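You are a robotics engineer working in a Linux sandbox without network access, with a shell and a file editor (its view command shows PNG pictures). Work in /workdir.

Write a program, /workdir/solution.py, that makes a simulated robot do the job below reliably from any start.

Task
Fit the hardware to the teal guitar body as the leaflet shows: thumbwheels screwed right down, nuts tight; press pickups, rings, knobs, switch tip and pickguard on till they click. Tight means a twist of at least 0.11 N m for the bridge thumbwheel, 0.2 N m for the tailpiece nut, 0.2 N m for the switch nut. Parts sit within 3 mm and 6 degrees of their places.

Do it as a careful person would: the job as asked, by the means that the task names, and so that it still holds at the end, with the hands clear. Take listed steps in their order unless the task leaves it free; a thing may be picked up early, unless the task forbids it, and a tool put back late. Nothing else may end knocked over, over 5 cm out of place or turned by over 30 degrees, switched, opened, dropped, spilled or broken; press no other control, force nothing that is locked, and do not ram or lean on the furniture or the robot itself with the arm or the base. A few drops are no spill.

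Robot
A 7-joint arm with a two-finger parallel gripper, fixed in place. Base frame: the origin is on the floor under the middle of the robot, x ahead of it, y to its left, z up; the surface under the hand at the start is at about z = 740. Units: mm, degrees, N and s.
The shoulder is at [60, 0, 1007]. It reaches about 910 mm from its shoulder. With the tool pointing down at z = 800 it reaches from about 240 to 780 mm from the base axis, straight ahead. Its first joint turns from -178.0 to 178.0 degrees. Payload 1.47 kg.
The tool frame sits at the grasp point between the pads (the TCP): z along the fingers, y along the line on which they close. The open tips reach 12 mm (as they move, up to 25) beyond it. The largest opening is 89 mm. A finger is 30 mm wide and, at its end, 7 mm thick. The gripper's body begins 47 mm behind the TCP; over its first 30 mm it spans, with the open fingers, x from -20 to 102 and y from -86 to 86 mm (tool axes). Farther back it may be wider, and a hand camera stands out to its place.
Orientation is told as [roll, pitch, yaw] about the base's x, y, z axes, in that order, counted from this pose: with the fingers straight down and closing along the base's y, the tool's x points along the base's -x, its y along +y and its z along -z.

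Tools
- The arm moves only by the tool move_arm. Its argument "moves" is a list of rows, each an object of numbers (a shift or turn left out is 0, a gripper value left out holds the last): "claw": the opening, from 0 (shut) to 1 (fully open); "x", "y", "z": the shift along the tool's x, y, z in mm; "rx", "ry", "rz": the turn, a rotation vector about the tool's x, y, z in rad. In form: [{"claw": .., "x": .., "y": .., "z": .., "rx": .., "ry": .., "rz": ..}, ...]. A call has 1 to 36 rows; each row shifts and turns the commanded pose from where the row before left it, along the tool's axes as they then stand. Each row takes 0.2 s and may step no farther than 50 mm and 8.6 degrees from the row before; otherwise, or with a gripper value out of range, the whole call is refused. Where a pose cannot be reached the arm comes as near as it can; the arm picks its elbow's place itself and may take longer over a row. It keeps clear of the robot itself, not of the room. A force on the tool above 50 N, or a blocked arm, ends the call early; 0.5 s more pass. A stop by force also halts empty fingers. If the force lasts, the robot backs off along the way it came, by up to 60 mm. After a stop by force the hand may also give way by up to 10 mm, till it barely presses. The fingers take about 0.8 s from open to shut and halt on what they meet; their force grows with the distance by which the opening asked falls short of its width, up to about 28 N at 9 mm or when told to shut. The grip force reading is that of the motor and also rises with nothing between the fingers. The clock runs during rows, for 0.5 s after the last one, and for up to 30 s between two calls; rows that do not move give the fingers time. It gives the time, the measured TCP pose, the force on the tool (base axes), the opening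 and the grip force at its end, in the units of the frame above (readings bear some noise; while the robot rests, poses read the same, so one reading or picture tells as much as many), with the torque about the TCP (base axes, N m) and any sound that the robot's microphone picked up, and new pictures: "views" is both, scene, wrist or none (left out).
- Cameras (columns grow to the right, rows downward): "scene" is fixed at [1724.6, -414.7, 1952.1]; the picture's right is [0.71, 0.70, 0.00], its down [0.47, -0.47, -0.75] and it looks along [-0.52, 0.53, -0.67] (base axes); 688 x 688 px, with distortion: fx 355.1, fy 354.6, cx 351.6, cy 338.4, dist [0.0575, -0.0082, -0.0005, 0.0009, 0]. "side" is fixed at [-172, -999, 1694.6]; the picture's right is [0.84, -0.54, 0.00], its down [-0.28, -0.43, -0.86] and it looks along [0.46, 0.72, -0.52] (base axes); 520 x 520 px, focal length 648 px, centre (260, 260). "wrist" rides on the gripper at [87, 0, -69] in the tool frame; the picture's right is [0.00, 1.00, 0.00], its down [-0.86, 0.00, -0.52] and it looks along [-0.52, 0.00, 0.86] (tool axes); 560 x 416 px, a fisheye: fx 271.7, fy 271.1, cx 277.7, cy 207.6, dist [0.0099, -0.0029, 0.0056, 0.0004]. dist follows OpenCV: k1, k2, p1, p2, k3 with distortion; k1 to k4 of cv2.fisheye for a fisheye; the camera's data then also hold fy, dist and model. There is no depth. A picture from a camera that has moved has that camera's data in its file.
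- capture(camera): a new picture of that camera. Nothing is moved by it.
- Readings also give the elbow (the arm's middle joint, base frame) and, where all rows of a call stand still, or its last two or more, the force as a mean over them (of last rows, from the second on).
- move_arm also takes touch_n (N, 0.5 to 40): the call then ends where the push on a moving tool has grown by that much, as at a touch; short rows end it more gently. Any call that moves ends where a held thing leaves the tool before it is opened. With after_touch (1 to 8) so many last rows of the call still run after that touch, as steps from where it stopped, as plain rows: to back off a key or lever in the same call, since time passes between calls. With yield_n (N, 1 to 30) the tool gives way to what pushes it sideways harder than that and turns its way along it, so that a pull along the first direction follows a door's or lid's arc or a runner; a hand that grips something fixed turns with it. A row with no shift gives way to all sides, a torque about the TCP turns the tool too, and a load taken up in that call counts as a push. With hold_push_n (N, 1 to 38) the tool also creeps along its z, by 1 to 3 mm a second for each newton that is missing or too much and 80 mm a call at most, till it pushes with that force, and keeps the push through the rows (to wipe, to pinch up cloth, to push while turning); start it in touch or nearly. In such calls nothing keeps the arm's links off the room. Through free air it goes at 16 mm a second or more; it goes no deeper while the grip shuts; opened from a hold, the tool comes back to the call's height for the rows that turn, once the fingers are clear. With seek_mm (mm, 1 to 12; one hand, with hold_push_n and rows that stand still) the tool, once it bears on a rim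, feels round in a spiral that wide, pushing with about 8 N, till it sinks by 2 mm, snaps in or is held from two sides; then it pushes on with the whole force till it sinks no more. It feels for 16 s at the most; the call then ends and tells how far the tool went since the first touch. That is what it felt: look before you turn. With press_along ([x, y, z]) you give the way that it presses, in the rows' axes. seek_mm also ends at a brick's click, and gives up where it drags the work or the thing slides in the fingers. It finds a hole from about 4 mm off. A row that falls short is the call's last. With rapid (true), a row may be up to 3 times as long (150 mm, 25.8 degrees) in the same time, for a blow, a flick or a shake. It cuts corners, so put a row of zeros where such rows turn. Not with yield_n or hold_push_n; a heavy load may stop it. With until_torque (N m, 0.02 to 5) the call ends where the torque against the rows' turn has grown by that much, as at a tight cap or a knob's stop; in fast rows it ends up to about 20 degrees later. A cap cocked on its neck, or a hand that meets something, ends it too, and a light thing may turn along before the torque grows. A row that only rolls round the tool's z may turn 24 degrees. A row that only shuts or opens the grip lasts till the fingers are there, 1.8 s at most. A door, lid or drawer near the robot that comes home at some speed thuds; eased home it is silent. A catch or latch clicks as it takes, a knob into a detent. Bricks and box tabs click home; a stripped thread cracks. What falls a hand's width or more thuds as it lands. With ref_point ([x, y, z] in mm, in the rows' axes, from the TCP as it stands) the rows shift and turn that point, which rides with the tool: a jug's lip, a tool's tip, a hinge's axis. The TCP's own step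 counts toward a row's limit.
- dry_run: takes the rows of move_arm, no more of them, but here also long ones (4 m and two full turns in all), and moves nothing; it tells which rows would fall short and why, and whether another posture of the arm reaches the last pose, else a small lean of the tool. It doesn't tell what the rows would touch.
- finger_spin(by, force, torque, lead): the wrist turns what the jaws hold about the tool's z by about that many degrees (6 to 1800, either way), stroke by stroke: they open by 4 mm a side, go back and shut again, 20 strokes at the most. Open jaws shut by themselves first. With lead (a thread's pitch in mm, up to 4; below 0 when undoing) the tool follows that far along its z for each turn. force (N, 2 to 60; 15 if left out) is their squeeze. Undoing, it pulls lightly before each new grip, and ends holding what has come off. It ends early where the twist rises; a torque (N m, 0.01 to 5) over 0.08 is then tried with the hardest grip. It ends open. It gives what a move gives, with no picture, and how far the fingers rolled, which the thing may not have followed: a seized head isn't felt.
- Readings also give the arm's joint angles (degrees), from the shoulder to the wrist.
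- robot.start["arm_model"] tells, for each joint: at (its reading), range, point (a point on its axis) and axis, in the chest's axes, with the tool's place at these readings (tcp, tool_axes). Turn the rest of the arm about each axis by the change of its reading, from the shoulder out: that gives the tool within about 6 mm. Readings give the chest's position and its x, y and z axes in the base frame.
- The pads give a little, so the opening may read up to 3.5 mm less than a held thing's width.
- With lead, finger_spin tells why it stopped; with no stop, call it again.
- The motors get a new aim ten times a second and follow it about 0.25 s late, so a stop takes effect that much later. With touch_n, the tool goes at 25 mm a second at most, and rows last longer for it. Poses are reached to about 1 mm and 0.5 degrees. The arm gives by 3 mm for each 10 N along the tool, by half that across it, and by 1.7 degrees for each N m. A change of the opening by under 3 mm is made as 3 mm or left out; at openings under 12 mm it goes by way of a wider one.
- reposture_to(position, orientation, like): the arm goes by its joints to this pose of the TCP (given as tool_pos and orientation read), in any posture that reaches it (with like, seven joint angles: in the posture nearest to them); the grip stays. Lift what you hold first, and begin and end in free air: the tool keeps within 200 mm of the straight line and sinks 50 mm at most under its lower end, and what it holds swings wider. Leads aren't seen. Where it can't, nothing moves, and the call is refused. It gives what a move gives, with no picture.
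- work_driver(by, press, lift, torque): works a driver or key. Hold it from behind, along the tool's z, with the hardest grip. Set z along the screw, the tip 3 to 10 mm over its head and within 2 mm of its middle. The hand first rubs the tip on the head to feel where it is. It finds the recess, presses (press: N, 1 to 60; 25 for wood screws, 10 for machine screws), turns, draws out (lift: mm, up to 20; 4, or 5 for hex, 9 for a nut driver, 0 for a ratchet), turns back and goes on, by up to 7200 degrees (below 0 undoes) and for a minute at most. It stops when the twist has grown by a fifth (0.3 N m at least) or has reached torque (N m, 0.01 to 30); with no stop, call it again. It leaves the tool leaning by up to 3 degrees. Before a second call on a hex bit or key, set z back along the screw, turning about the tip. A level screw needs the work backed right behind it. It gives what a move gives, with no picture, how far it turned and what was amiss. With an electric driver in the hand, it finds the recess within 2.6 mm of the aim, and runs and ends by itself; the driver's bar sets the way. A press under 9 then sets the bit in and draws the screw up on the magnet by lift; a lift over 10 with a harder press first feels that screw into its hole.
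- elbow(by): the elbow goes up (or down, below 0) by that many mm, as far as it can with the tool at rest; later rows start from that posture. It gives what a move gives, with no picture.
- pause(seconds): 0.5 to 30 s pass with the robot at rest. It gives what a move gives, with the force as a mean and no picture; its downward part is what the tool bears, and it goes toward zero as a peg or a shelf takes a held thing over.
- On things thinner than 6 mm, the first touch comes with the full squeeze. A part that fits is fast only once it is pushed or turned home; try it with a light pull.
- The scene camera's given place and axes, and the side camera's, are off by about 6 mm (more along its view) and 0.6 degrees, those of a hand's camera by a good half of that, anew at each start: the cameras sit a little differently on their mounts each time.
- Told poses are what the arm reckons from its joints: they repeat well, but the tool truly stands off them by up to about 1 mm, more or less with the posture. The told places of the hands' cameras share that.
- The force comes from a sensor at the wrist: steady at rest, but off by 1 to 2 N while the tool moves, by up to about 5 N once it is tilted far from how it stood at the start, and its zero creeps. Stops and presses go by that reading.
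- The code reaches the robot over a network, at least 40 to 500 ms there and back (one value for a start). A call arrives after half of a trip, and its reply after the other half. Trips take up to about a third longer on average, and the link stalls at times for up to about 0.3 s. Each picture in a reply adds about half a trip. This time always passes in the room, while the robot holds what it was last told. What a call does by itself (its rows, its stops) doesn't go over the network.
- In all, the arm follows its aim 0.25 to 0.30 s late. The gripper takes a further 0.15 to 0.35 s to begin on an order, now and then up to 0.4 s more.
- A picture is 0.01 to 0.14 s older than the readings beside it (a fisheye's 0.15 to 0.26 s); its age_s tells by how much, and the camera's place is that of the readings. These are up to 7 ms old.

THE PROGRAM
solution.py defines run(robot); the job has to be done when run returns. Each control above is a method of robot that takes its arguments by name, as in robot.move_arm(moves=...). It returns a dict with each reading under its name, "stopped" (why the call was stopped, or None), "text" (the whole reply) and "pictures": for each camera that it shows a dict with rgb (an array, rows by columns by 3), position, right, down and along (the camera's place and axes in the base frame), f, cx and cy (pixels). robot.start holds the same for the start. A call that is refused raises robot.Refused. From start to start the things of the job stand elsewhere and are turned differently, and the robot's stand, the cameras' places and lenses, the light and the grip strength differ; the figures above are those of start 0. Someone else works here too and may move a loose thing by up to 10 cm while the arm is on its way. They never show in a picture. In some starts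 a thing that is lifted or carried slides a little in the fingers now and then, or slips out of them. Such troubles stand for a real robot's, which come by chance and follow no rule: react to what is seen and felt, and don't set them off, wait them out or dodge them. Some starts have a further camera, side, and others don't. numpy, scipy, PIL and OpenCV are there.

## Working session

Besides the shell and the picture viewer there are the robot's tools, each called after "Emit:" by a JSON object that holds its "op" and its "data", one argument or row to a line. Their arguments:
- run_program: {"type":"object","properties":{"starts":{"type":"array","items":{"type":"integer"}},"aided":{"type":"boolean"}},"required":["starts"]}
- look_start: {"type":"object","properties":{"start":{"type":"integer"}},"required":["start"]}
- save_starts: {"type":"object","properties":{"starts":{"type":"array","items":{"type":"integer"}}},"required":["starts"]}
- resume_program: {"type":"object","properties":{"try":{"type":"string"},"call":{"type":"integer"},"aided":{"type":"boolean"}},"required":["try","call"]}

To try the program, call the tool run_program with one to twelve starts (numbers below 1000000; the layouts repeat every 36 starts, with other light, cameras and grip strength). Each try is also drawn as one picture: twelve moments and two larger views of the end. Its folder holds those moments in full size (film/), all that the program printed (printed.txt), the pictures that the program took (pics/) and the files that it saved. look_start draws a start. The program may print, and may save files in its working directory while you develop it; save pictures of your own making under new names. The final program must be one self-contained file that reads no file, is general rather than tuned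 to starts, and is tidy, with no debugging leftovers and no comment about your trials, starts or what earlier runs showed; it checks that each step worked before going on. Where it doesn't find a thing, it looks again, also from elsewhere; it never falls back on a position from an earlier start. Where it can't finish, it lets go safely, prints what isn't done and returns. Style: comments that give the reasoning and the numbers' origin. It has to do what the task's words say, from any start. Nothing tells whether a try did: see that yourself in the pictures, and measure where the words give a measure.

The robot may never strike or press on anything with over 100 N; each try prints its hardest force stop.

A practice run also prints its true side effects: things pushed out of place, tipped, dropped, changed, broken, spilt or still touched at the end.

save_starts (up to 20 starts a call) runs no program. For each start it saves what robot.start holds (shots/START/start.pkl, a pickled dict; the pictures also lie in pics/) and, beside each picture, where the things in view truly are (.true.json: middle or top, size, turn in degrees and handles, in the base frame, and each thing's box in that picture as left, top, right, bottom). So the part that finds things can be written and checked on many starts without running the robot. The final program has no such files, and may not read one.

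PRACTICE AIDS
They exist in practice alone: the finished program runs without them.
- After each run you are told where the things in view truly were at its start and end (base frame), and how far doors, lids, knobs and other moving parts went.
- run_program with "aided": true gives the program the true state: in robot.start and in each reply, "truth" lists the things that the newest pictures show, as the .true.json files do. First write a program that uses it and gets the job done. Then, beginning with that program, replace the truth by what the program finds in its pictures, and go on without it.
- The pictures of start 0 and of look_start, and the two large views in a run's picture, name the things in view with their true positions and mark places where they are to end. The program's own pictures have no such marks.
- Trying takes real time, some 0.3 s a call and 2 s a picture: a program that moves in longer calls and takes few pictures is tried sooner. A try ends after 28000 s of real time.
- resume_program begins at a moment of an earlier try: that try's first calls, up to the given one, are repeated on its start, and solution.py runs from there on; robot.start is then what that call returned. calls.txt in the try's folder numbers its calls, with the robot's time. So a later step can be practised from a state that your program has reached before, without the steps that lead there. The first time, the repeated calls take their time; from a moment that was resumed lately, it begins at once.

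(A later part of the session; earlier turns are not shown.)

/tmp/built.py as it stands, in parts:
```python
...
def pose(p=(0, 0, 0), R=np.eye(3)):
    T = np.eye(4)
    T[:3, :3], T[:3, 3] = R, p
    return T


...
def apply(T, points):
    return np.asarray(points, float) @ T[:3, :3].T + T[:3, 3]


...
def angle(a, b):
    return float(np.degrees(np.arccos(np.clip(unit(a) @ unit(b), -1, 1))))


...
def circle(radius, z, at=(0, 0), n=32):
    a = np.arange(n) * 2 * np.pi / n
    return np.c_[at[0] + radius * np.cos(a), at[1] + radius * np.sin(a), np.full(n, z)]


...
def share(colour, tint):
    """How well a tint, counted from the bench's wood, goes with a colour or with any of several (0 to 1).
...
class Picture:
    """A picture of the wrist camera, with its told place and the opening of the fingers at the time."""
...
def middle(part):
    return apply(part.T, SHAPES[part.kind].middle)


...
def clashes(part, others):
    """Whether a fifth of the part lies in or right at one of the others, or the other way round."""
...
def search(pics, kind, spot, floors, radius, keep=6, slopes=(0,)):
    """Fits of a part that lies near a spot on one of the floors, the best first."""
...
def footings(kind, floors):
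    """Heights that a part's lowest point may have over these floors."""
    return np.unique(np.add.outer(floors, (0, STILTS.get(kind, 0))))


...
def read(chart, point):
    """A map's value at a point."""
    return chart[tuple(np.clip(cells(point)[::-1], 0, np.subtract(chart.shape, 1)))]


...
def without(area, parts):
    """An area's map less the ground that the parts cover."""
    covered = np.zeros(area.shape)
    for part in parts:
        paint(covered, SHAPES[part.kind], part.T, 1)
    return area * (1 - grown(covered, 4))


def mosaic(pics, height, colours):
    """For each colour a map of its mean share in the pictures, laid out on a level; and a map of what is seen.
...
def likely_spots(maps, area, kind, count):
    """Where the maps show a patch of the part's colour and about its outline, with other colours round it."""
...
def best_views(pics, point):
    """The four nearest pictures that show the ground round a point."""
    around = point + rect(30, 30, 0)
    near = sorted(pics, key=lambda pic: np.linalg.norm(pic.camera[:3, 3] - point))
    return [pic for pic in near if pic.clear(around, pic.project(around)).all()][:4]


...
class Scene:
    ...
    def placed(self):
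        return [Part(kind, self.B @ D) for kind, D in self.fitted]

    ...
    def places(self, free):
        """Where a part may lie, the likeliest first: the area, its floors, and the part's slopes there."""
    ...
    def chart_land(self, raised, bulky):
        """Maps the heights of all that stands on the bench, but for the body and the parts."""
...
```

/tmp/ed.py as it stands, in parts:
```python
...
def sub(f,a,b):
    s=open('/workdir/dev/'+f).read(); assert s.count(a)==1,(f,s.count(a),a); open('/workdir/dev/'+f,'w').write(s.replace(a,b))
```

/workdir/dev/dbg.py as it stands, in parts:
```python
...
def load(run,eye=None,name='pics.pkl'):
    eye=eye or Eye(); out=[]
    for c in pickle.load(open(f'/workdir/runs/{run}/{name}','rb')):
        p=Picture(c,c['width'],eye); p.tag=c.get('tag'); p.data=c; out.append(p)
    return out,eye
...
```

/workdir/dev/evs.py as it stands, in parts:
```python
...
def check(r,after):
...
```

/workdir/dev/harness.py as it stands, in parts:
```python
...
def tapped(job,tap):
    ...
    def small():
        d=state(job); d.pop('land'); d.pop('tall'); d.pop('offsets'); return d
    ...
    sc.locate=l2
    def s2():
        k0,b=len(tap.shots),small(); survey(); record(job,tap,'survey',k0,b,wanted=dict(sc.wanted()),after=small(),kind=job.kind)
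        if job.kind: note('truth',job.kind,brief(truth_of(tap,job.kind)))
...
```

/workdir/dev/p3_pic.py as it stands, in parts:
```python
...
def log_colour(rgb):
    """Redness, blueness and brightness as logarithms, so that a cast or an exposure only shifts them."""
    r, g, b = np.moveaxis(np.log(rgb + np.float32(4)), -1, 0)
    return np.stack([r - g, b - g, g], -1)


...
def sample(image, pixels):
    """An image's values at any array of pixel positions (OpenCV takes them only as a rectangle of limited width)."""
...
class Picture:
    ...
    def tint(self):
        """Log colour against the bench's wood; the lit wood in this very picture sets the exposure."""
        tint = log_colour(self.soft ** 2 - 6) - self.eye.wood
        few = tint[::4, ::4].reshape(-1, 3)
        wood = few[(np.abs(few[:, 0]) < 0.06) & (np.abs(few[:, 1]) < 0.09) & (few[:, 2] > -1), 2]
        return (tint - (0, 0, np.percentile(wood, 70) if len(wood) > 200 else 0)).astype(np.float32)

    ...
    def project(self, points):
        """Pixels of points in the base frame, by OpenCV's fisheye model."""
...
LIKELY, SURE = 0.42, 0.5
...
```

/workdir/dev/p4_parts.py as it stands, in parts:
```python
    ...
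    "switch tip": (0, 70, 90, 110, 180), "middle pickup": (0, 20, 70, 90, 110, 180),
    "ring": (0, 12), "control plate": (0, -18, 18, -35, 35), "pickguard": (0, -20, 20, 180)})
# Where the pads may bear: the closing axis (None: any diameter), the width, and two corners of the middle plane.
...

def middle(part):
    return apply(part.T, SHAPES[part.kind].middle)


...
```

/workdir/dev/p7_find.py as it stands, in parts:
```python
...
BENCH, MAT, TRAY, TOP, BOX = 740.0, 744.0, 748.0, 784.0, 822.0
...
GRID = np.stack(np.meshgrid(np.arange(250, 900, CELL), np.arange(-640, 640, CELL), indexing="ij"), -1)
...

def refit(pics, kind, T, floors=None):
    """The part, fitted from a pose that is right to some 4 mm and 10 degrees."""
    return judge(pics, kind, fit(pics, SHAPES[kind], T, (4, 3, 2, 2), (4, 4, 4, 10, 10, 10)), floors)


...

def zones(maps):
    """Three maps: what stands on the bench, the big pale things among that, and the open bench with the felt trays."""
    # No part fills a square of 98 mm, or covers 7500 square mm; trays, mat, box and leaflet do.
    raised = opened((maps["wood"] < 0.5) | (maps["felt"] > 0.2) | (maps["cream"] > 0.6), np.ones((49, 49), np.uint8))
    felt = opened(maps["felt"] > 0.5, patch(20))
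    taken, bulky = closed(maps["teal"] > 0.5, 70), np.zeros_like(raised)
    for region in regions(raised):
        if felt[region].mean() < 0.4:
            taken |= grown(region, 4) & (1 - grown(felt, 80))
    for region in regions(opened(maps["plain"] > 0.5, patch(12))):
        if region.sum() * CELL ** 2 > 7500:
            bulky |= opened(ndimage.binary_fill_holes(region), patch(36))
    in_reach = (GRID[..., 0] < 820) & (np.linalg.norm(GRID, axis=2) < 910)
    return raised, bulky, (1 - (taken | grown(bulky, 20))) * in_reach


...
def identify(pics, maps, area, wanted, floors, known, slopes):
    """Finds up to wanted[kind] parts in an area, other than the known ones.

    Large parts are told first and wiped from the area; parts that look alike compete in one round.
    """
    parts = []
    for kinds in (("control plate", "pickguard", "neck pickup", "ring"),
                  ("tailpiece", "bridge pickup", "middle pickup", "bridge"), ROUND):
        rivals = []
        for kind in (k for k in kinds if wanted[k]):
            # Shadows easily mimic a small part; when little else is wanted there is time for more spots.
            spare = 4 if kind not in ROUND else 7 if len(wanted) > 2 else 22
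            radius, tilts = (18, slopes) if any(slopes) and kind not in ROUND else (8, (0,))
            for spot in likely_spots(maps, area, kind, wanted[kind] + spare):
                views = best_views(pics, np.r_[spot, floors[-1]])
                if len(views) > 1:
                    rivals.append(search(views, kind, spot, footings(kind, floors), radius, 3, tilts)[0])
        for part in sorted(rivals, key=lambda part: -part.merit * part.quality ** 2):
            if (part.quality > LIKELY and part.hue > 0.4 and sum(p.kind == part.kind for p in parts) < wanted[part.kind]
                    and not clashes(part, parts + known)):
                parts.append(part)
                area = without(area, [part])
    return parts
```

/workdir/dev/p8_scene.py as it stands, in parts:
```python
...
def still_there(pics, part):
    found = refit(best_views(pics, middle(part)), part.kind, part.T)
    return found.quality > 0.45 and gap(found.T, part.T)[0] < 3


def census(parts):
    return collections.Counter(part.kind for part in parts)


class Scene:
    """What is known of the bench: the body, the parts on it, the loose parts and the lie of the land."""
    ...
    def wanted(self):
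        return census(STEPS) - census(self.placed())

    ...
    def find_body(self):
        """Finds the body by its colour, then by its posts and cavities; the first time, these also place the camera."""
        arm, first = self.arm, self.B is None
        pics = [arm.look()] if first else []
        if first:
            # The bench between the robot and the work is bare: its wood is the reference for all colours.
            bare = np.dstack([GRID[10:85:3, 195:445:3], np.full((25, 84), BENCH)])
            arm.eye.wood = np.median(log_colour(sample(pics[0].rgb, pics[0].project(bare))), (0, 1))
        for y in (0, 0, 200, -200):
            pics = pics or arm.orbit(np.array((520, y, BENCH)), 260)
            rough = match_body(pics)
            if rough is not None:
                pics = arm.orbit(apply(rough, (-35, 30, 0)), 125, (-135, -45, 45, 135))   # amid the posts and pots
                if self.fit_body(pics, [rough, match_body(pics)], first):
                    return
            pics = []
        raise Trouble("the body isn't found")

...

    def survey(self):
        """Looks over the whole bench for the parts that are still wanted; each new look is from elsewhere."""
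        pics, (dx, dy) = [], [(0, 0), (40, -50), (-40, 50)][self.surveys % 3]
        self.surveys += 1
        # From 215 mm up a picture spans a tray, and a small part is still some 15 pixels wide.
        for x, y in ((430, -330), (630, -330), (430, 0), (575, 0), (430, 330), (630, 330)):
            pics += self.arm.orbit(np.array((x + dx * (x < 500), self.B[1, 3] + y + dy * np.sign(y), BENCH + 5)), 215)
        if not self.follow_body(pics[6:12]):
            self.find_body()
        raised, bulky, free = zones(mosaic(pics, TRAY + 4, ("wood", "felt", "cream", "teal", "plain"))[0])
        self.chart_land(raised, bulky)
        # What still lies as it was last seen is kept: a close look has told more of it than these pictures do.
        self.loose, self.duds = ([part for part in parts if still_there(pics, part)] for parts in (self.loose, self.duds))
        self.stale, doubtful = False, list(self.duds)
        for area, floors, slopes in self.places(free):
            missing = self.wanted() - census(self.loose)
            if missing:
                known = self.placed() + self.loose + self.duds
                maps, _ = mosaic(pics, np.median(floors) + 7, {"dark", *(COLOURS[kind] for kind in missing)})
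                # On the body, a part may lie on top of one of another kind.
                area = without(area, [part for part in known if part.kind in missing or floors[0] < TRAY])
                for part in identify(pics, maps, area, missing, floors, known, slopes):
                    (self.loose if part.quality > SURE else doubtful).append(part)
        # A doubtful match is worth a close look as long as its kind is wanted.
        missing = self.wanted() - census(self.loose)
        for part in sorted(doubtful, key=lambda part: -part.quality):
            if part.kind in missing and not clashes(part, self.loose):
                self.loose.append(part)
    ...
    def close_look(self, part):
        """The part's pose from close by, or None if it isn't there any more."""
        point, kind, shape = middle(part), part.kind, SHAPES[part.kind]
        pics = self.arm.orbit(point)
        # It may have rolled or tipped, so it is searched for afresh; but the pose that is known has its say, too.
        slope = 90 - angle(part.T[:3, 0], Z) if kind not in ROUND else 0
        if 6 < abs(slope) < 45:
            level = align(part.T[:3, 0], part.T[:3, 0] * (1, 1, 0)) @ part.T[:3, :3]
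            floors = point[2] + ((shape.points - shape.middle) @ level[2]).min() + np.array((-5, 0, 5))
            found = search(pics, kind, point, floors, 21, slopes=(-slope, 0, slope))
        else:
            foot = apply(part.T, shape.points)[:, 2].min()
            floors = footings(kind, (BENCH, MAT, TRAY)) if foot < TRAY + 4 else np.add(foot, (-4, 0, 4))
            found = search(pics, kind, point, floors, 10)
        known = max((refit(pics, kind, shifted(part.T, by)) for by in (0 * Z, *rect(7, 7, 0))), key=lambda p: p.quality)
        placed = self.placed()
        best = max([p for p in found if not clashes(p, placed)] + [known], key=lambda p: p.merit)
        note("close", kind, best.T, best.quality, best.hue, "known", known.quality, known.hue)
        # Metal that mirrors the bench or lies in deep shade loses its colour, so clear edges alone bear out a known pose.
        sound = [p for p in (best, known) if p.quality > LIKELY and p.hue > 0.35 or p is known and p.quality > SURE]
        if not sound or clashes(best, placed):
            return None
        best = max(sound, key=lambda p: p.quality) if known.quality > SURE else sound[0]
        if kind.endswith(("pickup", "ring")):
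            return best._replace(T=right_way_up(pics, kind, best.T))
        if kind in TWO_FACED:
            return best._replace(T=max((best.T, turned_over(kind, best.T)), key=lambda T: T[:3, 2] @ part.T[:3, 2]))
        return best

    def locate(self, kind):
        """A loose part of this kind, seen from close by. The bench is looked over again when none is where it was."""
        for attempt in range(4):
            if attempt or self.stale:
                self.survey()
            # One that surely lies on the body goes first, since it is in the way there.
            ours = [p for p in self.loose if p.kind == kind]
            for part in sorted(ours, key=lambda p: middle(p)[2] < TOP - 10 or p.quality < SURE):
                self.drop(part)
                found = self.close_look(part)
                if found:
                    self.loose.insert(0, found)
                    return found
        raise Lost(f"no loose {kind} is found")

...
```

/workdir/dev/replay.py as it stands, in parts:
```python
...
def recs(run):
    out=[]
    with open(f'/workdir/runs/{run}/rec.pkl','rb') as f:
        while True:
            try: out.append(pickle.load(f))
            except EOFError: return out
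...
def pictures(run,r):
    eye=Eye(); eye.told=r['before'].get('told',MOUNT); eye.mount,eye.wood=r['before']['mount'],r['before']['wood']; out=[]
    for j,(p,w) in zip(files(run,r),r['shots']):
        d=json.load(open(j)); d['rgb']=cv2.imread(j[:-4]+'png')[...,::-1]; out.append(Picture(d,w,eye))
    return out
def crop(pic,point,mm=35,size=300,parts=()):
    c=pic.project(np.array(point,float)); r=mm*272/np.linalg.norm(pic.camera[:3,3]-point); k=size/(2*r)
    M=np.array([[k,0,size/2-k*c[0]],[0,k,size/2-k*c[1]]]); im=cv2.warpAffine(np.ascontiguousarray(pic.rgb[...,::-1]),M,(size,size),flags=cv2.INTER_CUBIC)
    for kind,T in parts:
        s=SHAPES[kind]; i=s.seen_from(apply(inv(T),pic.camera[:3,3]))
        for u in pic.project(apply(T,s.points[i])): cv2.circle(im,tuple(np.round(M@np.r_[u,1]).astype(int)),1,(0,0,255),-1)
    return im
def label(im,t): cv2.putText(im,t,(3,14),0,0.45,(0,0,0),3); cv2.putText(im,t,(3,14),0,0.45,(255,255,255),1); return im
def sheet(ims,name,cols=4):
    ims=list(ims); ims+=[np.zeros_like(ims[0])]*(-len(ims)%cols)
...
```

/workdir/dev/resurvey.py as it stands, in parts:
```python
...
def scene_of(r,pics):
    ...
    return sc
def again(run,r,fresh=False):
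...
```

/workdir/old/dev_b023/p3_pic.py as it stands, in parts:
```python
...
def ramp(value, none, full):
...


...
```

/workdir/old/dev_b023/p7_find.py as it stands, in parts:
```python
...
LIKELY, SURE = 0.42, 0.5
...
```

```bash
cd /workdir; awk '/^#/{n=substr($1,2)+0} n>=520&&n<=700' runs/030_start1006/log.txt | grep -A14 ' survey' | cut -c1-150; cat dev/evs.py; cat dev/stress.py
```

```text
#568 t1520 survey 
    control plate [724.0, 305.0, 758.0] tilt 0 q 0.82 0.96 
    ring [609.0, -330.0, 752.0] tilt 0 q 0.71 0.94 
    ring [610.0, -420.0, 752.0] tilt 0 q 0.71 0.96 
    pickguard [699.0, -377.0, 757.0] tilt 2 q 0.81 1.00 
    knob [393.0, 272.0, 750.0] tilt 2 q 0.77 0.71 
    knob [448.0, 421.0, 749.0] tilt 2 q 0.83 0.57 
    knob [545.0, 311.0, 758.0] tilt 1 q 0.65 0.80 
    switch tip [578.0, 182.0, 748.0] tilt 113 q 0.62 0.48 
    neck pickup [361.0, -399.0, 755.0] tilt 1 q 0.62 0.97 
    switch nut [620.0, -7.0, 763.0] tilt 98 q 0.44 0.99 
    switch nut [616.0, -8.0, 810.0] tilt 61 q 0.44 0.94 
    switch nut [772.0, -115.0, 798.0] tilt 89 q 0.42 0.56 missing {}
#568 t1520 truth neck pickup [364, -400, 753] tilt 0
#576 t1562 close neck pickup (361.8 -398.8 740.6 0.2 0.2 66.1) 0.68 0.97 known 0.68 0.97
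--
#694 t1766 survey 
    control plate [724.0, 305.0, 758.0] tilt 0 q 0.82 0.96 
    ring [610.0, -420.0, 752.0] tilt 0 q 0.71 0.96 
    pickguard [699.0, -377.0, 757.0] tilt 2 q 0.81 1.00 
    knob [393.0, 272.0, 750.0] tilt 2 q 0.77 0.71 
    knob [448.0, 421.0, 749.0] tilt 2 q 0.83 0.57 
    knob [545.0, 311.0, 758.0] tilt 1 q 0.65 0.80 
    switch tip [578.0, 182.0, 748.0] tilt 113 q 0.62 0.48 
    switch nut [616.0, -8.0, 810.0] tilt 61 q 0.44 0.94 missing {'ring': 1}
#694 t1766 truth ring [603, -33, 800] tilt 19; [612, -420, 752] tilt 0
"which recorded surveys missed things or saw ghosts"
from replay import *
COUNTS=census(STEPS); KINDS={NAMES.get(k,k):k for k in SHAPES}
def check(r,after):
    B=after['B']; loose=[Part(*p) for p in after['loose']]
    known=[(p.kind,middle(p)) for p in loose]+[(k,apply(B@D,SHAPES[k].middle)) for k,D in after['fitted']]
    missed=[]; have=collections.Counter(p.kind for p in loose)
    for t in r['truth']:
        k=KINDS.get(t['name'])
        if k and t['centre'][2]>700 and not any(kk==k and np.linalg.norm(m-t['centre'])<10 for kk,m in known): missed.append((k,[round(v) for v in t['centre']],t.get('tilt')))
    ghosts=[]
    for p in loose:
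        ts=[t for t in r['truth'] if KINDS.get(t['name'])==p.kind]
        if len(ts)>=COUNTS.get(p.kind,1) and min(np.linalg.norm(middle(p)-t['centre']) for t in ts)>10: ghosts.append((p.kind,middle(p).round().astype(int).tolist(),round(angle(p.T[:3,2],Z)),round(float(p.quality),2),round(p.hue,2)))
    lack=dict(collections.Counter(r['wanted'])-have)
    return missed,ghosts,lack
if __name__=='__main__':
    tot=0
    for run in RUNS:
        seen=set()
        for r in recs(run):
            if r['what']!='survey': continue
            tot+=1
            missed,ghosts,lack=check(r,r['after'])
            new=[]
            for tag,xs in (('miss',missed),('ghost',ghosts)):
                for x in xs:
                    key=(tag,x[0],tuple(np.round(np.array(x[1])/25)))
                    if key not in seen and (tag=='ghost' or x[0]==r['kind']): new.append((tag,)+x); seen.add(key)
            if r['kind'] in lack and ('lack',r['kind']) not in seen and not any(x[0]=='miss' for x in new): new.append(('lack',r['kind'])); seen.add(('lack',r['kind']))
            if new: print(run[-3:],r['n'],*[' '.join(map(str,x)).replace(', ',',') for x in new],sep=' | ')
    print(tot)
"every part is dropped once on its way; wheels and tailpiece nuts aren't spun"
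from harness import *
class Stress(Job):
    spin=()
    def put_on(self,seat,D):
        arm,rng=self.arm,self.rng
        if self.todrop:
            self.todrop-=1
            goal=self.scene.B@shifted(D,(seat.entry+10-D[2,3])*Z)@inv(self.hand.H); r=rng.random(); claw=float(min(1,(arm.width+10)/89))
            if r<0.08: arm.shift(rng.uniform(0,50)*Z); rows=[{'claw':claw}]
            elif r<0.75:
                f=rng.random(); a,b=arm.T,goal
                T=pose(a[:3,3]*(1-f)+b[:3,3]*f,a[:3,:3] if f<.5 else b[:3,:3]); T=arm.raised(T,CRUISE); arm.travel(T)
                step=(unit((b-a)[:3,3]*(1,1,0))*rng.uniform(5,30))@arm.T[:3,:3]; row=dict(zip('xyz',step.tolist()))
                rows=[row,dict(row,claw=claw),row,row]
            else: arm.travel(shifted(goal,rng.uniform(0,30)*Z)); rows=[{'claw':claw}]
            arm.forget_load(); arm.call('move_arm',moves=rows+[{}]*6)
            note('DROP',seat.kind,round(r,2),arm.T[:3,3]); raise Slip('dropped on purpose')
        super().put_on(seat,D)
    def screw(self,seat):
        if seat.kind in self.spin: return super().screw(seat)
        if self.arm.held: self.hand.release(8); self.arm.withdraw()
        part,above=self.inspect(seat); at=apply(self.scene.B,(*seat.at,10))
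        ts=[t for t in truth_of(self.tap,seat.kind,3) if np.linalg.norm((t['centre']-at)[:2])<4]; note('nospin',brief(ts))
        if not ts and not part: raise Trouble('nothing between the fingers')
        if ts and ts[0]['tilt']>90: raise self.turn_down(seat,"doesn't get tight")
        return True
class Over(BaseException): pass
def run(robot,plan,cap=2200,flip=(),spin=()):
    "plan: list of (step index, drops)"
    tap,log=begin(robot); sys.stdout=log
    job=Stress(tap); job.tap=tap; job.spin=spin; job.rng=np.random.default_rng(start_number()); tapped(job,tap); sc=job.scene
    if 'thumbwheel' not in spin: STEPS[3]=STEPS[3]._replace(z=14.3,on=14.3)
    fails=[]; locate=sc.locate; t0=time.time()
    def capped(kind):
        job.kind=kind
        if tap.t>cap or time.time()-t0>2.2*cap: raise Over
        return locate(kind)
    sc.locate=capped
    sc.find_body()
    try:
      for i,drops in plan:
        seat=STEPS[i]; note('=====',seat.kind,job); job.todrop=drops; job.attempts=15+drops
        try:
            if i in flip:
                p=sc.locate(seat.kind); sc.loose[0]=p._replace(T=turned_over(p.kind,p.T)); note('FLIPPED')
            job.fit_part(seat)
            if seat.how=='screw' and seat.kind not in job.spin: sc.fitted[-1]=(seat.kind,seat_pose(seat,seat.on))
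        except Trouble as e:
            note('FAILED',seat.kind,e); fails.append(seat.kind)
            try:
                job.hand.clear()
                if sc.stale: sc.survey()
                known=[middle(p) for p in sc.loose]+[apply(sc.B@D,SHAPES[k].middle) for k,D in sc.fitted]
                for t in truth_of(tap,seat.kind):
                    if t['centre'][2]>700 and (not known or cdist([t['centre']],known).min()>4):
                        k0=len(tap.shots); job.arm.orbit(np.array(t['centre'])); record(job,tap,'lost',k0,state(job),kind=seat.kind,at=t); note('lost at',brief([t]))
            except Trouble as e: note('no look',e)
        except Exception: traceback.print_exc(file=log); fails.append('CRASH '+seat.kind)
    except Over: note('OVER')
    try: job.park()
    except Trouble as e: note('park',e)
    note('END',fails)
```

```bash
cd /workdir/dev; cat > evall.py <<'E'
"fresh surveys on recorded pictures: misses and ghosts.  usage: evall.py tag part(0/1) glob..."
from resurvey import *
import p8_scene
def wood_of(run,r):
    st=r['before']; d=json.load(open(f'/workdir/runs/{run}/pics/001_wrist.json')); d['rgb']=cv2.imread(f'/workdir/runs/{run}/pics/001_wrist.png')[...,::-1]
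    eye=Eye(); return wood_colour(Picture(d,88.8,eye)) if 'wood_colour' in globals() else st['wood']
def one(run,r,fresh=True):
    r=dict(r,before=dict(r['before'],wood=wood_of(run,r)))
    sc,t=again(run,r,fresh)
    after=dict(B=sc.B,loose=[tuple(p) for p in sc.loose],fitted=sc.fitted)
    return sc,t,check(r,after)
if __name__=='__main__':
    tag,part=sys.argv[1],int(sys.argv[2]); runs=sorted(os.path.basename(d) for g in sys.argv[3:] for d in glob.glob('/workdir/runs/'+g))
    for run in runs[part::2]:
        rs=[r for r in recs(run) if r['what']=='survey']
        if not rs: continue
        sc,t,(missed,ghosts,lack)=one(run,rs[0])
        print(run[:3],run[9:],'%.0fs'%t,'low',sum(p.quality<SURE for p in sc.loose),'| miss',*missed,'| ghost',*[g[:4] for g in ghosts],'| lack',lack,flush=True)
E
cp -r /workdir/dev /tmp/dev_old; cd /tmp/dev_old; for k in 0 1; do (python -c "
import sys; sys.argv=['x','old','$k','030_*','024_*','023_*']; exec(open('evall.py').read())" > /tmp/old$k.txt 2>&1 &) ; done; sleep 560; cat /tmp/old?.txt | sort | cut -c1-260
```

```text
023 540 43s low 0 | miss | ghost | lack {}
023 541 42s low 0 | miss | ghost | lack {}
023 542 42s low 0 | miss | ghost | lack {}
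023 543 42s low 0 | miss | ghost | lack {}
023 544 43s low 0 | miss | ghost | lack {}
023 545 42s low 0 | miss | ghost | lack {}
023 546 43s low 0 | miss | ghost | lack {}
023 547 73s low 3 | miss | ghost | lack {}
023 548 44s low 0 | miss | ghost | lack {}
023 549 42s low 0 | miss | ghost | lack {}
023 550 42s low 0 | miss | ghost | lack {}
023 551 43s low 0 | miss | ghost | lack {}
024 552 41s low 0 | miss | ghost | lack {}
024 553 43s low 0 | miss | ghost | lack {}
024 554 43s low 0 | miss | ghost | lack {}
024 555 45s low 0 | miss | ghost | lack {}
024 556 45s low 0 | miss | ghost | lack {}
024 557 40s low 0 | miss | ghost | lack {}
024 558 42s low 0 | miss | ghost | lack {}
024 559 42s low 0 | miss | ghost | lack {}
024 560 39s low 0 | miss | ghost | lack {}
024 561 41s low 0 | miss | ghost | lack {}
024 562 42s low 0 | miss | ghost | lack {}
024 563 42s low 0 | miss | ghost | lack {}
030 1001 44s low 0 | miss | ghost | lack {}
```

```bash
cd /workdir/dev; cat ed.py; cat > /tmp/a.py <<'E'
from ed import sub
sub('p3_pic.py','''        tint = log_colour(self.soft ** 2 - 6) - self.eye.wood
''','''        rgb = self.soft ** 2 - 6
        tint = log_colour(rgb) - self.eye.wood
        # Red burns out first in bright light. Between wood and white it falls by 0.7 of what blue rises, which restores it.
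        burnt = ramp(rgb[..., 0], 240, 250) * ramp(tint[..., 1], -0.15, -0.08)
        tint[..., 0] += burnt * np.maximum(-0.7 * np.maximum(tint[..., 1], 0) - tint[..., 0], 0)
''')
sub('p7_find.py','''def zones(maps):''','''def wood_colour(pic):
    """The colour of the bare bench between the robot and the work, where it is lit but not burnt out."""
    rgb = sample(pic.rgb, pic.project(np.dstack([GRID[10:85:3, 195:445:3], np.full((25, 84), BENCH)]))).reshape(-1, 3)
    colours = log_colour(rgb[rgb[:, 0] <= max(248, np.percentile(rgb[:, 0], 3))])
    return np.median(colours[colours[:, 2] >= np.percentile(colours[:, 2], 30)], 0)


def zones(maps):''')
sub('p8_scene.py','''            # The bench between the robot and the work is bare: its wood is the reference for all colours.
            bare = np.dstack([GRID[10:85:3, 195:445:3], np.full((25, 84), BENCH)])
            arm.eye.wood = np.median(log_colour(sample(pics[0].rgb, pics[0].project(bare))), (0, 1))
''','''            arm.eye.wood = wood_colour(pics[0])   # the reference for all colours
''')
E
python - < /tmp/a.py; sleep 330; cat /tmp/old?.txt | sort | grep ^030 | cut -c1-360
```

```text
import sys
def sub(f,a,b):
    s=open('/workdir/dev/'+f).read(); assert s.count(a)==1,(f,s.count(a),a); open('/workdir/dev/'+f,'w').write(s.replace(a,b))
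030 1001 44s low 0 | miss | ghost | lack {}
030 1005 41s low 0 | miss | ghost | lack {}
030 1006 61s low 2 | miss ('switch nut', [469, 210, 750], 30) ('switch tip', [578, 181, 746], 90) | ghost ('switch nut', [772, -115, 793], 15, 0.46) ('switch nut', [334, -627, 756], 8, 0.45) | lack {'switch tip': 1}
030 1007 116s low 7 | miss ('bridge', [683, 405, 755], 0) ('bridge pickup', [471, -309, 753], 0) ('ring', [662, -370, 752], 0) ('switch nut', [503, 323, 750], 26) ('knob', [472, 458, 749], 0) ('knob', [408, 360, 749], 0) | ghost ('bridge pickup', [821, -30, 788], 14, 0.53) ('bridge', [773, -329, 755], 59, 0.49) ('bridge', [798, 113, 788], 111, 0.49) ('switch
030 1032 38s low 0 | miss | ghost | lack {}
030 1033 75s low 1 | miss | ghost | lack {}
030 1034 39s low 0 | miss | ghost | lack {}
030 1035 39s low 0 | miss | ghost | lack {}
030 1036 37s low 0 | miss | ghost | lack {}
030 1039 40s low 0 | miss | ghost | lack {}
```

```bash
cd /workdir/dev; sleep 20; for k in 0 1; do python -c "
import sys; sys.argv=['x','new','$k','030_start100[567]','030_start103[234]']; exec(open('evall.py').read())" > /tmp/new$k.txt 2>&1 & done; wait; cat /tmp/new?.txt | sort | cut -c1-360
cat > /tmp/a.py <<'E'
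from evall import *
run='030_start1006'
r=[r for r in recs(run) if r['what']=='survey' and r['n']==694][0]
r=dict(r,before=dict(r['before'],wood=wood_of(run,r))); pics=pictures(run,r)
p=np.array([603,-33,800.]); vs=best_views(pics,p)
ims=[crop(v,p,70) for v in vs]
for h in (TOP+7,TOP+23):
    maps,_=mosaic(pics,h,("cream",)); ims.append(cv2.cvtColor(cv2.resize((maps['cream'][140:215,265:340]*255).astype('uint8'),(300,300),interpolation=0),8))
p=np.array([469,210,750.]); vs=best_views(pics,p); ims+=[crop(v,p,30) for v in vs[:3]]
p=np.array([578,181,746.]); vs=best_views(pics,p); ims+=[crop(v,p,30) for v in vs[:3]]
sheet(ims,'a')
E
python - < /tmp/a.py
```

```text
030 1005 43s low 0 | miss ('switch tip', [574, 222, 754], 90) | ghost | lack {'switch tip': 1}
030 1006 58s low 2 | miss ('switch nut', [469, 210, 750], 30) ('switch tip', [578, 181, 746], 90) | ghost ('switch nut', [768, -109, 789], 39, 0.49) ('switch nut', [334, -627, 756], 8, 0.45) | lack {'switch tip': 1}
030 1007 46s low 0 | miss | ghost | lack {}
030 1032 43s low 0 | miss | ghost | lack {}
030 1033 87s low 1 | miss | ghost | lack {}
030 1034 44s low 0 | miss | ghost | lack {}
```

View /workdir/v/a.png

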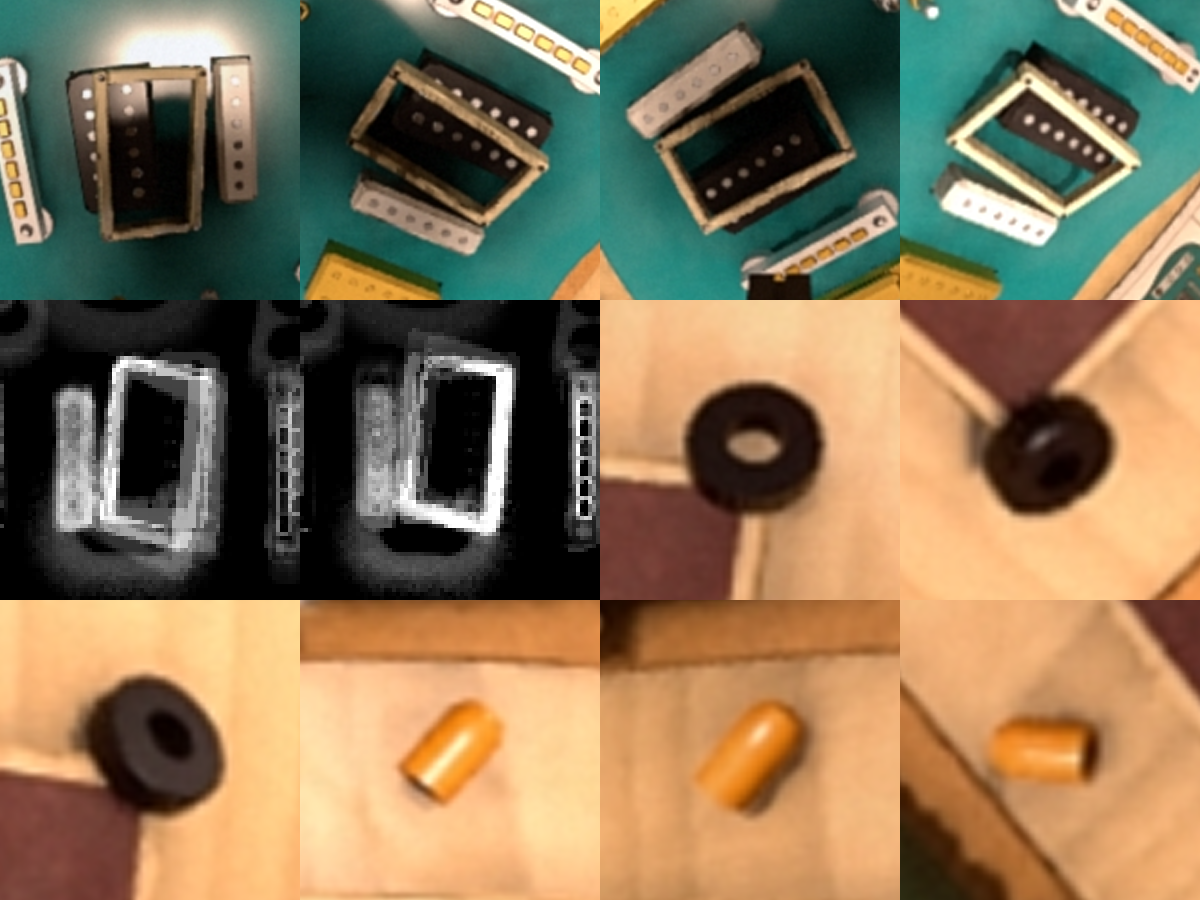

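```bash
cd /workdir/dev; cat > dbgs.py <<'E'
"why a survey misses a thing"
from evall import *
def why(run,n,kind,p):
    r=[r for r in recs(run) if r['what']=='survey' and (n is None or r['n']==n)][0]
    r=dict(r,before=dict(r['before'],wood=wood_of(run,r))); pics=pictures(run,r); sc=scene_of(r,pics); p=np.array(p,float)
    raised,bulky,free=zones(mosaic(pics,TRAY+4,("wood","felt","cream","teal","plain"))[0]); sc.chart_land(raised,bulky)
    for v in best_views(pics,p):
        t=sample(v.tint,v.project(p+circle(4,2,n=8))); print('  tint',np.median(t,0),'rgb',np.median(sample(v.rgb,v.project(p+circle(4,2,n=8))),0),'share %.2f'%share(COLOURS[kind],t).mean())
    for area,floors,slopes in sc.places(free):
        if not read(area,p): print(floors,'not in area'); continue
        maps,_=mosaic(pics,np.median(floors)+7,{'dark',COLOURS[kind]})
        spots=likely_spots(maps,area,kind,23); d=[np.linalg.norm(s-p[:2]) for s in spots]
        if not d or min(d)>25: print(floors,'no spot',len(spots)); continue
        k=int(np.argmin(d)); radius,tilts=(18,slopes) if any(slopes) and kind not in ROUND else (8,(0,))
        f=search(best_views(pics,np.r_[spots[k],floors[-1]]),kind,spots[k],footings(kind,floors),radius,3,tilts)[0]
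        print(floors,'spot rank',k,'of',len(spots),'d %.0f'%d[k],'->',middle(f).round(),'tilt %.0f q %.2f h %.2f m %.0f'%(angle(f.T[:3,2],Z),f.quality,f.hue,f.merit),'clash',clashes(f,sc.placed()))
    return sc,pics
E
cat > /tmp/a.py <<'E'
from dbgs import *
print('ring'); why('030_start1006',694,'ring',(601,-33,800))
print('nut'); why('030_start1006',None,'switch nut',(467,210,750))
print('tip'); why('030_start1006',None,'switch tip',(577,181,746))
print('tip'); why('030_start1005',None,'switch tip',(574,222,754))
E
python - < /tmp/a.py
```

```text
ring
  tint [ 0.13  0.1  -2.94] rgb [11.  5.  2.] share 0.00
  tint [ 0.02  0.2  -2.93] rgb [8.5 5.5 3.5] share 0.00
  tint [ 0.11  0.15 -2.92] rgb [12.5  6.   3. ] share 0.00
  tint [-0.63  0.3  -0.76] rgb [56.5 78.5 69.5] share 0.00
(740.0, 744.0, 748.0) not in area
(740.0, 744.0) not in area
[772. 784. 788.] spot rank 0 of 5 d 1 -> [601. -33. 800.] tilt 19 q 0.74 h 0.93 m 475 clash False
[794. 800. 806.] spot rank 0 of 13 d 1 -> [600. -34. 804.] tilt 11 q 0.58 h 0.93 m 302 clash False
[777. 784. 791. 798.] spot rank 0 of 23 d 1 -> [601. -33. 800.] tilt 19 q 0.75 h 0.93 m 476 clash False
[749. 756. 763. 770.] spot rank 8 of 23 d 22 -> [610. -35. 780.] tilt 25 q 0.36 h 0.48 m 26 clash True
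nut
  tint [ 0.13  0.09 -1.28] rgb [79. 52. 36.] share 0.52
  tint [ 0.31  0.05 -2.06] rgb [40.  19.5 10.5] share 0.28
  tint [ 0.06  0.3  -1.77] rgb [46.  32.5 29. ] share 0.59
  tint [ 0.16  0.17 -1.81] rgb [40. 24. 16.] share 0.50
(740.0, 744.0, 748.0) no spot 23
(740.0, 744.0) not in area
[772. 784. 788.] not in area
[794. 800. 806.] not in area
[777. 784. 791. 798.] no spot 23
[749. 756. 763. 770.] no spot 23
tip
  tint [ 0.16 -0.8  -0.17] rgb [249.  153.   41.5] share 0.19
  tint [ 0.12 -0.56 -0.13] rgb [250.5 159.   55.5] share 0.26
  tint [ 0.14 -0.45 -0.07] rgb [234.  148.   59.5] share 0.32
  tint [ 0.1  -0.36 -0.09] rgb [243.5 161.   72. ] share 0.27
(740.0, 744.0, 748.0) spot rank 0 of 1 d 3 -> [575. 185. 749.] tilt 110 q 0.51 h 0.34 m 3 clash False
(740.0, 744.0) no spot 1
[772. 784. 788.] not in area
[794. 800. 806.] not in area
[777. 784. 791. 798.] no spot 0
[749. 756. 763. 770.] no spot 0
tip
  tint [ 0.18 -1.04 -0.15] rgb [250.  137.5  23. ] share 0.33
  tint [ 0.17 -0.88 -0.32] rgb [248.  139.5  31. ] share 0.21
  tint [ 0.1  -0.5  -0.15] rgb [249.  149.5  50.5] share 0.15
  tint [ 0.07 -0.66 -0.07] rgb [252.  157.5  43. ] share 0.01
(740.0, 744.0, 748.0) spot rank 0 of 4 d 4 -> [574. 224. 751.] tilt 81 q 0.56 h 0.37 m 4 clash False
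(740.0, 744.0) not in area
[772. 784. 788.] not in area
[794. 800. 806.] not in area
[777. 784. 791. 798.] no spot 0
[749. 756. 763. 770.] spot rank 1 of 2 d 9 -> [575. 225. 758.] tilt 111 q 0.53 h 0.33 m 4 clash False
```

```bash
cd /workdir/dev; cat > /tmp/a.py <<'E'
from dbgs import *
run='030_start1006'
r=[r for r in recs(run) if r['what']=='survey'][0]
r=dict(r,before=dict(r['before'],wood=wood_of(run,r))); pics=pictures(run,r); sc=scene_of(r,pics)
m0=mosaic(pics,TRAY+4,("wood","felt","cream","teal","plain"))[0]
raised,bulky,free=zones(m0); sc.chart_land(raised,bulky)
area=sc.places(free)[0][0]
maps,_=mosaic(pics,MAT+7,{'dark','plain','orange'})
def m(a): return cv2.cvtColor(cv2.resize((np.asarray(a,float)[60:210,360:510]*255).astype('uint8'),(400,400),interpolation=0),8)
sheet([label(m(x),n) for x,n in ((maps['plain'],'plain'),(maps['dark'],'dark'),(area,'area'),(m0['felt'],'felt'),(m0['wood'],'wood'),(raised,'raised'))],'a',3)
E
python - < /tmp/a.py
```

```text
(no output)
```

View /workdir/v/a.png

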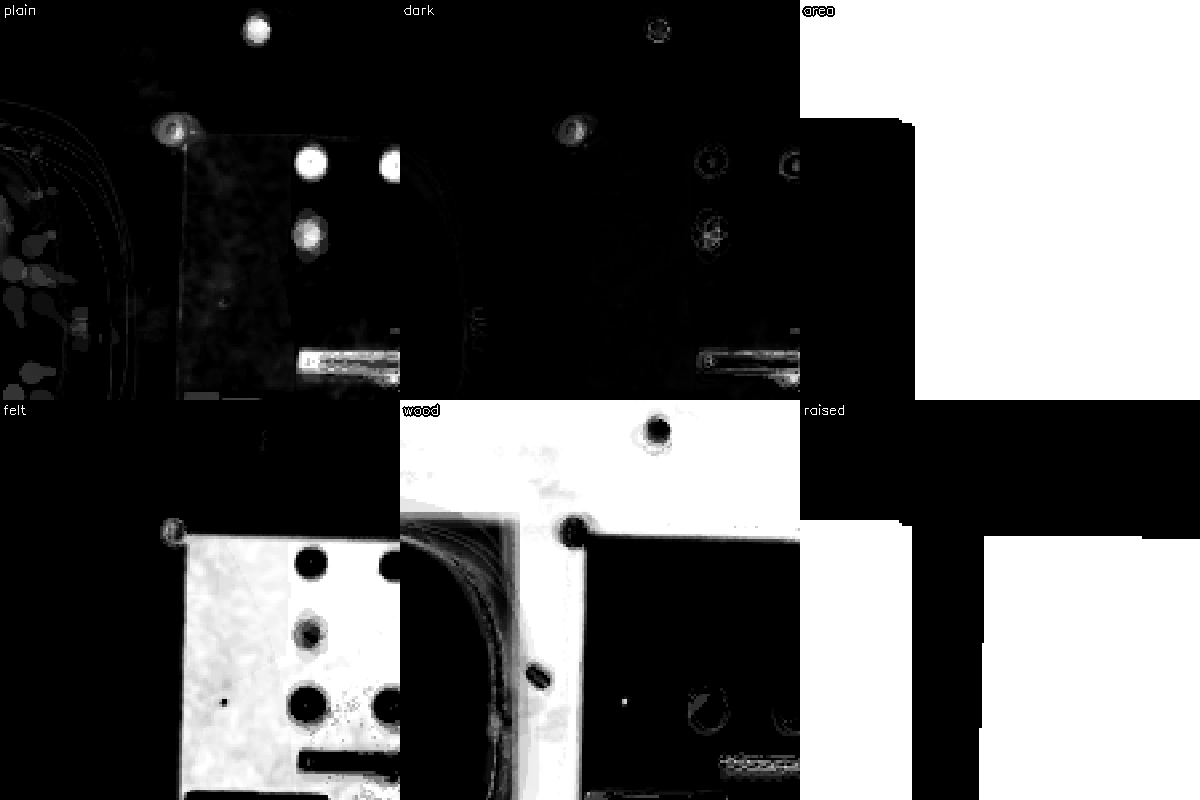

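```bash
cd /workdir/dev; cat > /tmp/a.py <<'E'
from dbgs import *
run='030_start1006'
r=[r for r in recs(run) if r['what']=='survey' and r['n']==568][0]
r=dict(r,before=dict(r['before'],wood=wood_of(run,r))); pics=pictures(run,r); sc=scene_of(r,pics)
m0=mosaic(pics,TRAY+4,("wood","felt","cream","teal","plain"))[0]
raised,bulky,free=zones(m0); sc.chart_land(raised,bulky)
area=without(sc.places(free)[0][0],sc.loose)
maps,_=mosaic(pics,MAT+7,{'dark','plain','orange'})
print(np.array(likely_spots(maps,area,'switch nut',23)).tolist())
p=np.array((467,210,750.)); vs=best_views(pics,p)
for f in search(vs,'switch nut',p,(740,744,748),8,3)[:3]: print(middle(f),angle(f.T[:3,2],Z),f[2:])
f=search(vs,'switch nut',p,(740,744,748),8,3)[0]
for v in vs:
    core=apply(f.T,SHAPES['switch nut'].core); t=sample(v.tint,v.project(core)); print(np.percentile(t,[20,50,80],axis=0).round(2).tolist(),share('plain',t).mean(),np.median(sample(v.rgb,v.project(core)),0))
    t=sample(v.tint,v.project(np.array([(x,y,748.) for x in range(500,560,5) for y in range(230,260,5)]))); print('  felt',np.percentile(t,[20,50,80],axis=0).round(2).tolist())
print(r['before']['wood'])
E
python - < /tmp/a.py
```

```text
[[466.0, 210.0]]
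[468.23 208.7  750.23] 35.70586060563668 (np.float64(0.7125281789261327), np.float32(0.30942518), np.float64(6.566304637093631))
[468.3  208.75 750.33] 35.85115404668748 (np.float64(0.7160426527469554), np.float32(0.29186592), np.float64(5.876583814553226))
[468.26 208.83 749.51] 29.54139911891233 (np.float64(0.6774243724933467), np.float32(0.29511312), np.float64(5.671213720625165))
[[0.06, -0.03, -2.15], [0.12, 0.19, -1.68], [0.34, 0.24, -1.56]] 0.5476638 [43.  27.5 21. ]
  felt [[0.25, 0.26, -0.95], [0.28, 0.26, -0.91], [0.31, 0.27, -0.86]]
[[0.14, -0.14, -2.23], [0.35, 0.15, -1.91], [0.49, 0.38, -1.51]] 0.23400082 [47.5 22.5 12. ]
  felt [[0.21, 0.25, -0.98], [0.25, 0.26, -0.94], [0.28, 0.26, -0.87]]
[[0.13, -0.34, -2.33], [0.25, -0.1, -1.72], [0.4, 0.1, -1.4]] 0.21368352 [49.5 26.  11.5]
  felt [[0.25, 0.24, -1.01], [0.28, 0.25, -0.97], [0.31, 0.26, -0.91]]
[[0.14, -0.21, -2.66], [0.34, 0.22, -2.24], [0.51, 0.34, -1.79]] 0.2423525 [33.5 16.  10.5]
  felt [[0.12, 0.26, -0.87], [0.16, 0.27, -0.79], [0.21, 0.27, -0.71]]
[ 0.31 -0.41  5.12]
```

```bash
cd /workdir/dev; cat > /tmp/a.py <<'E'
from ed import sub
sub('p3_pic.py','''        # Red burns out first in bright light. Between wood and white it falls by 0.7 of what blue rises, which restores it.
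        burnt = ramp(rgb[..., 0], 240, 250) * ramp(tint[..., 1], -0.15, -0.08)
        tint[..., 0] += burnt * np.maximum(-0.7 * np.maximum(tint[..., 1], 0) - tint[..., 0], 0)
''','''        # Red burns out first in bright light. From white over wood to orange it rises by half of what blue falls,
        # which tells the least that it can be there.
        least = np.minimum(-0.5 * tint[..., 1], 0.2)
        tint[..., 0] += ramp(rgb[..., 0], 240, 250) * np.maximum(least - tint[..., 0], 0)
''')
sub('p7_find.py','''            if (part.quality > LIKELY and part.hue > 0.4 and sum(p.kind == part.kind for p in parts) < wanted[part.kind]
                    and not clashes(part, parts + known)):
''','''            if plausible(part) and census(parts)[part.kind] < wanted[part.kind] and not clashes(part, parts + known):
''')
sub('p7_find.py','''def refit(pics, kind, T, floors=None):''','''def plausible(part):
    """Whether a match may be the part. A glossy one mirrors the bench, so clear edges make up for some of the colour."""
    return part.hue > 0.2 and part.quality > LIKELY + 0.6 * max(0.4 - part.hue, 0)


def refit(pics, kind, T, floors=None):''')
sub('p8_scene.py','''def census(parts):
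    return collections.Counter(part.kind for part in parts)


''','')
sub('p4_parts.py','''def middle(part):''','''def census(parts):
    return collections.Counter(part.kind for part in parts)


def middle(part):''')
sub('p8_scene.py','''        # Metal that mirrors the bench or lies in deep shade loses its colour, so clear edges alone bear out a known pose.
        sound = [p for p in (best, known) if p.quality > LIKELY and p.hue > 0.35 or p is known and p.quality > SURE]
''','''        # In the hand's shade a part may lose all of its colour, so clear edges alone bear out a known pose.
        sound = [p for p in (best, known) if plausible(p) or p is known and p.quality > SURE]
''')
sub('p8_scene.py','''    def survey(self):
        """Looks over the whole bench for the parts that are still wanted; each new look is from elsewhere."""
''','''    def survey(self, sought):
        """Looks over the whole bench for the parts that are still wanted; each new look is from elsewhere.

        Only the kind that is sought can have fallen on the body, so no other is looked for up there.
        """
''')
sub('p8_scene.py','''        self.loose, self.duds = ([part for part in parts if still_there(pics, part)] for parts in (self.loose, self.duds))
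''','''        self.loose = [part for part in self.loose if part.quality > SURE and still_there(pics, part)]
        self.duds = [part for part in self.duds if still_there(pics, part)]
''')
sub('p8_scene.py','''            missing = self.wanted() - census(self.loose)
            if missing:
''','''            missing = self.wanted() - census(self.loose)
            if floors[-1] > TOP:
                missing &= {sought: missing[sought]}
            if missing:
''')
sub('p8_scene.py','''                self.survey()
''','''                self.survey(kind)
''')
sub('p4_parts.py','''"ring": (0, 12),''','''"ring": (0, 12, 40, 70, 90),''')
sub('harness.py','''    def s2():
        k0,b=len(tap.shots),small(); survey();''','''    def s2(sought):
        k0,b=len(tap.shots),small(); survey(sought);''')
sub('stress.py','sc.survey()','sc.survey(seat.kind)')
sub('resurvey.py',"sc.survey()","sc.survey(r['kind'])")
E
python - < /tmp/a.py; python - <<'E'
import collections
m=collections.Counter(a=1,b=2); m&={'a':m['a']}; print(m)
E
```

```text
Traceback (most recent call last):
  File "<stdin>", line 2, in <module>
KeyError: 'b'
```

```bash
cd /workdir/dev; cat > /tmp/a.py <<'E'
from ed import sub
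sub('p8_scene.py','''                missing &= {sought: missing[sought]}
''','''                missing &= census(seat for seat in STEPS if seat.kind == sought)
''')
E
python - < /tmp/a.py
for k in 0 1; do python -c "
import sys; sys.argv=['x','new','$k','030_*']; exec(open('evall.py').read())" > /tmp/new$k.txt 2>&1 & done; wait; cat /tmp/new?.txt | sort | cut -c1-360
```

```text
030 1001 47s low 0 | miss | ghost | lack {}
030 1005 44s low 0 | miss | ghost | lack {}
030 1006 51s low 1 | miss ('switch nut', [469, 210, 750], 30) | ghost ('switch nut', [334, -627, 756], 8, 0.45) | lack {}
030 1007 47s low 0 | miss | ghost | lack {}
030 1032 42s low 0 | miss | ghost | lack {}
030 1033 59s low 1 | miss | ghost | lack {}
030 1034 43s low 0 | miss | ghost | lack {}
030 1035 43s low 0 | miss | ghost | lack {}
030 1036 40s low 0 | miss | ghost | lack {}
030 1038 70s low 1 | miss | ghost | lack {}
030 1039 42s low 0 | miss | ghost | lack {}
030 1040 37s low 0 | miss | ghost | lack {}
```

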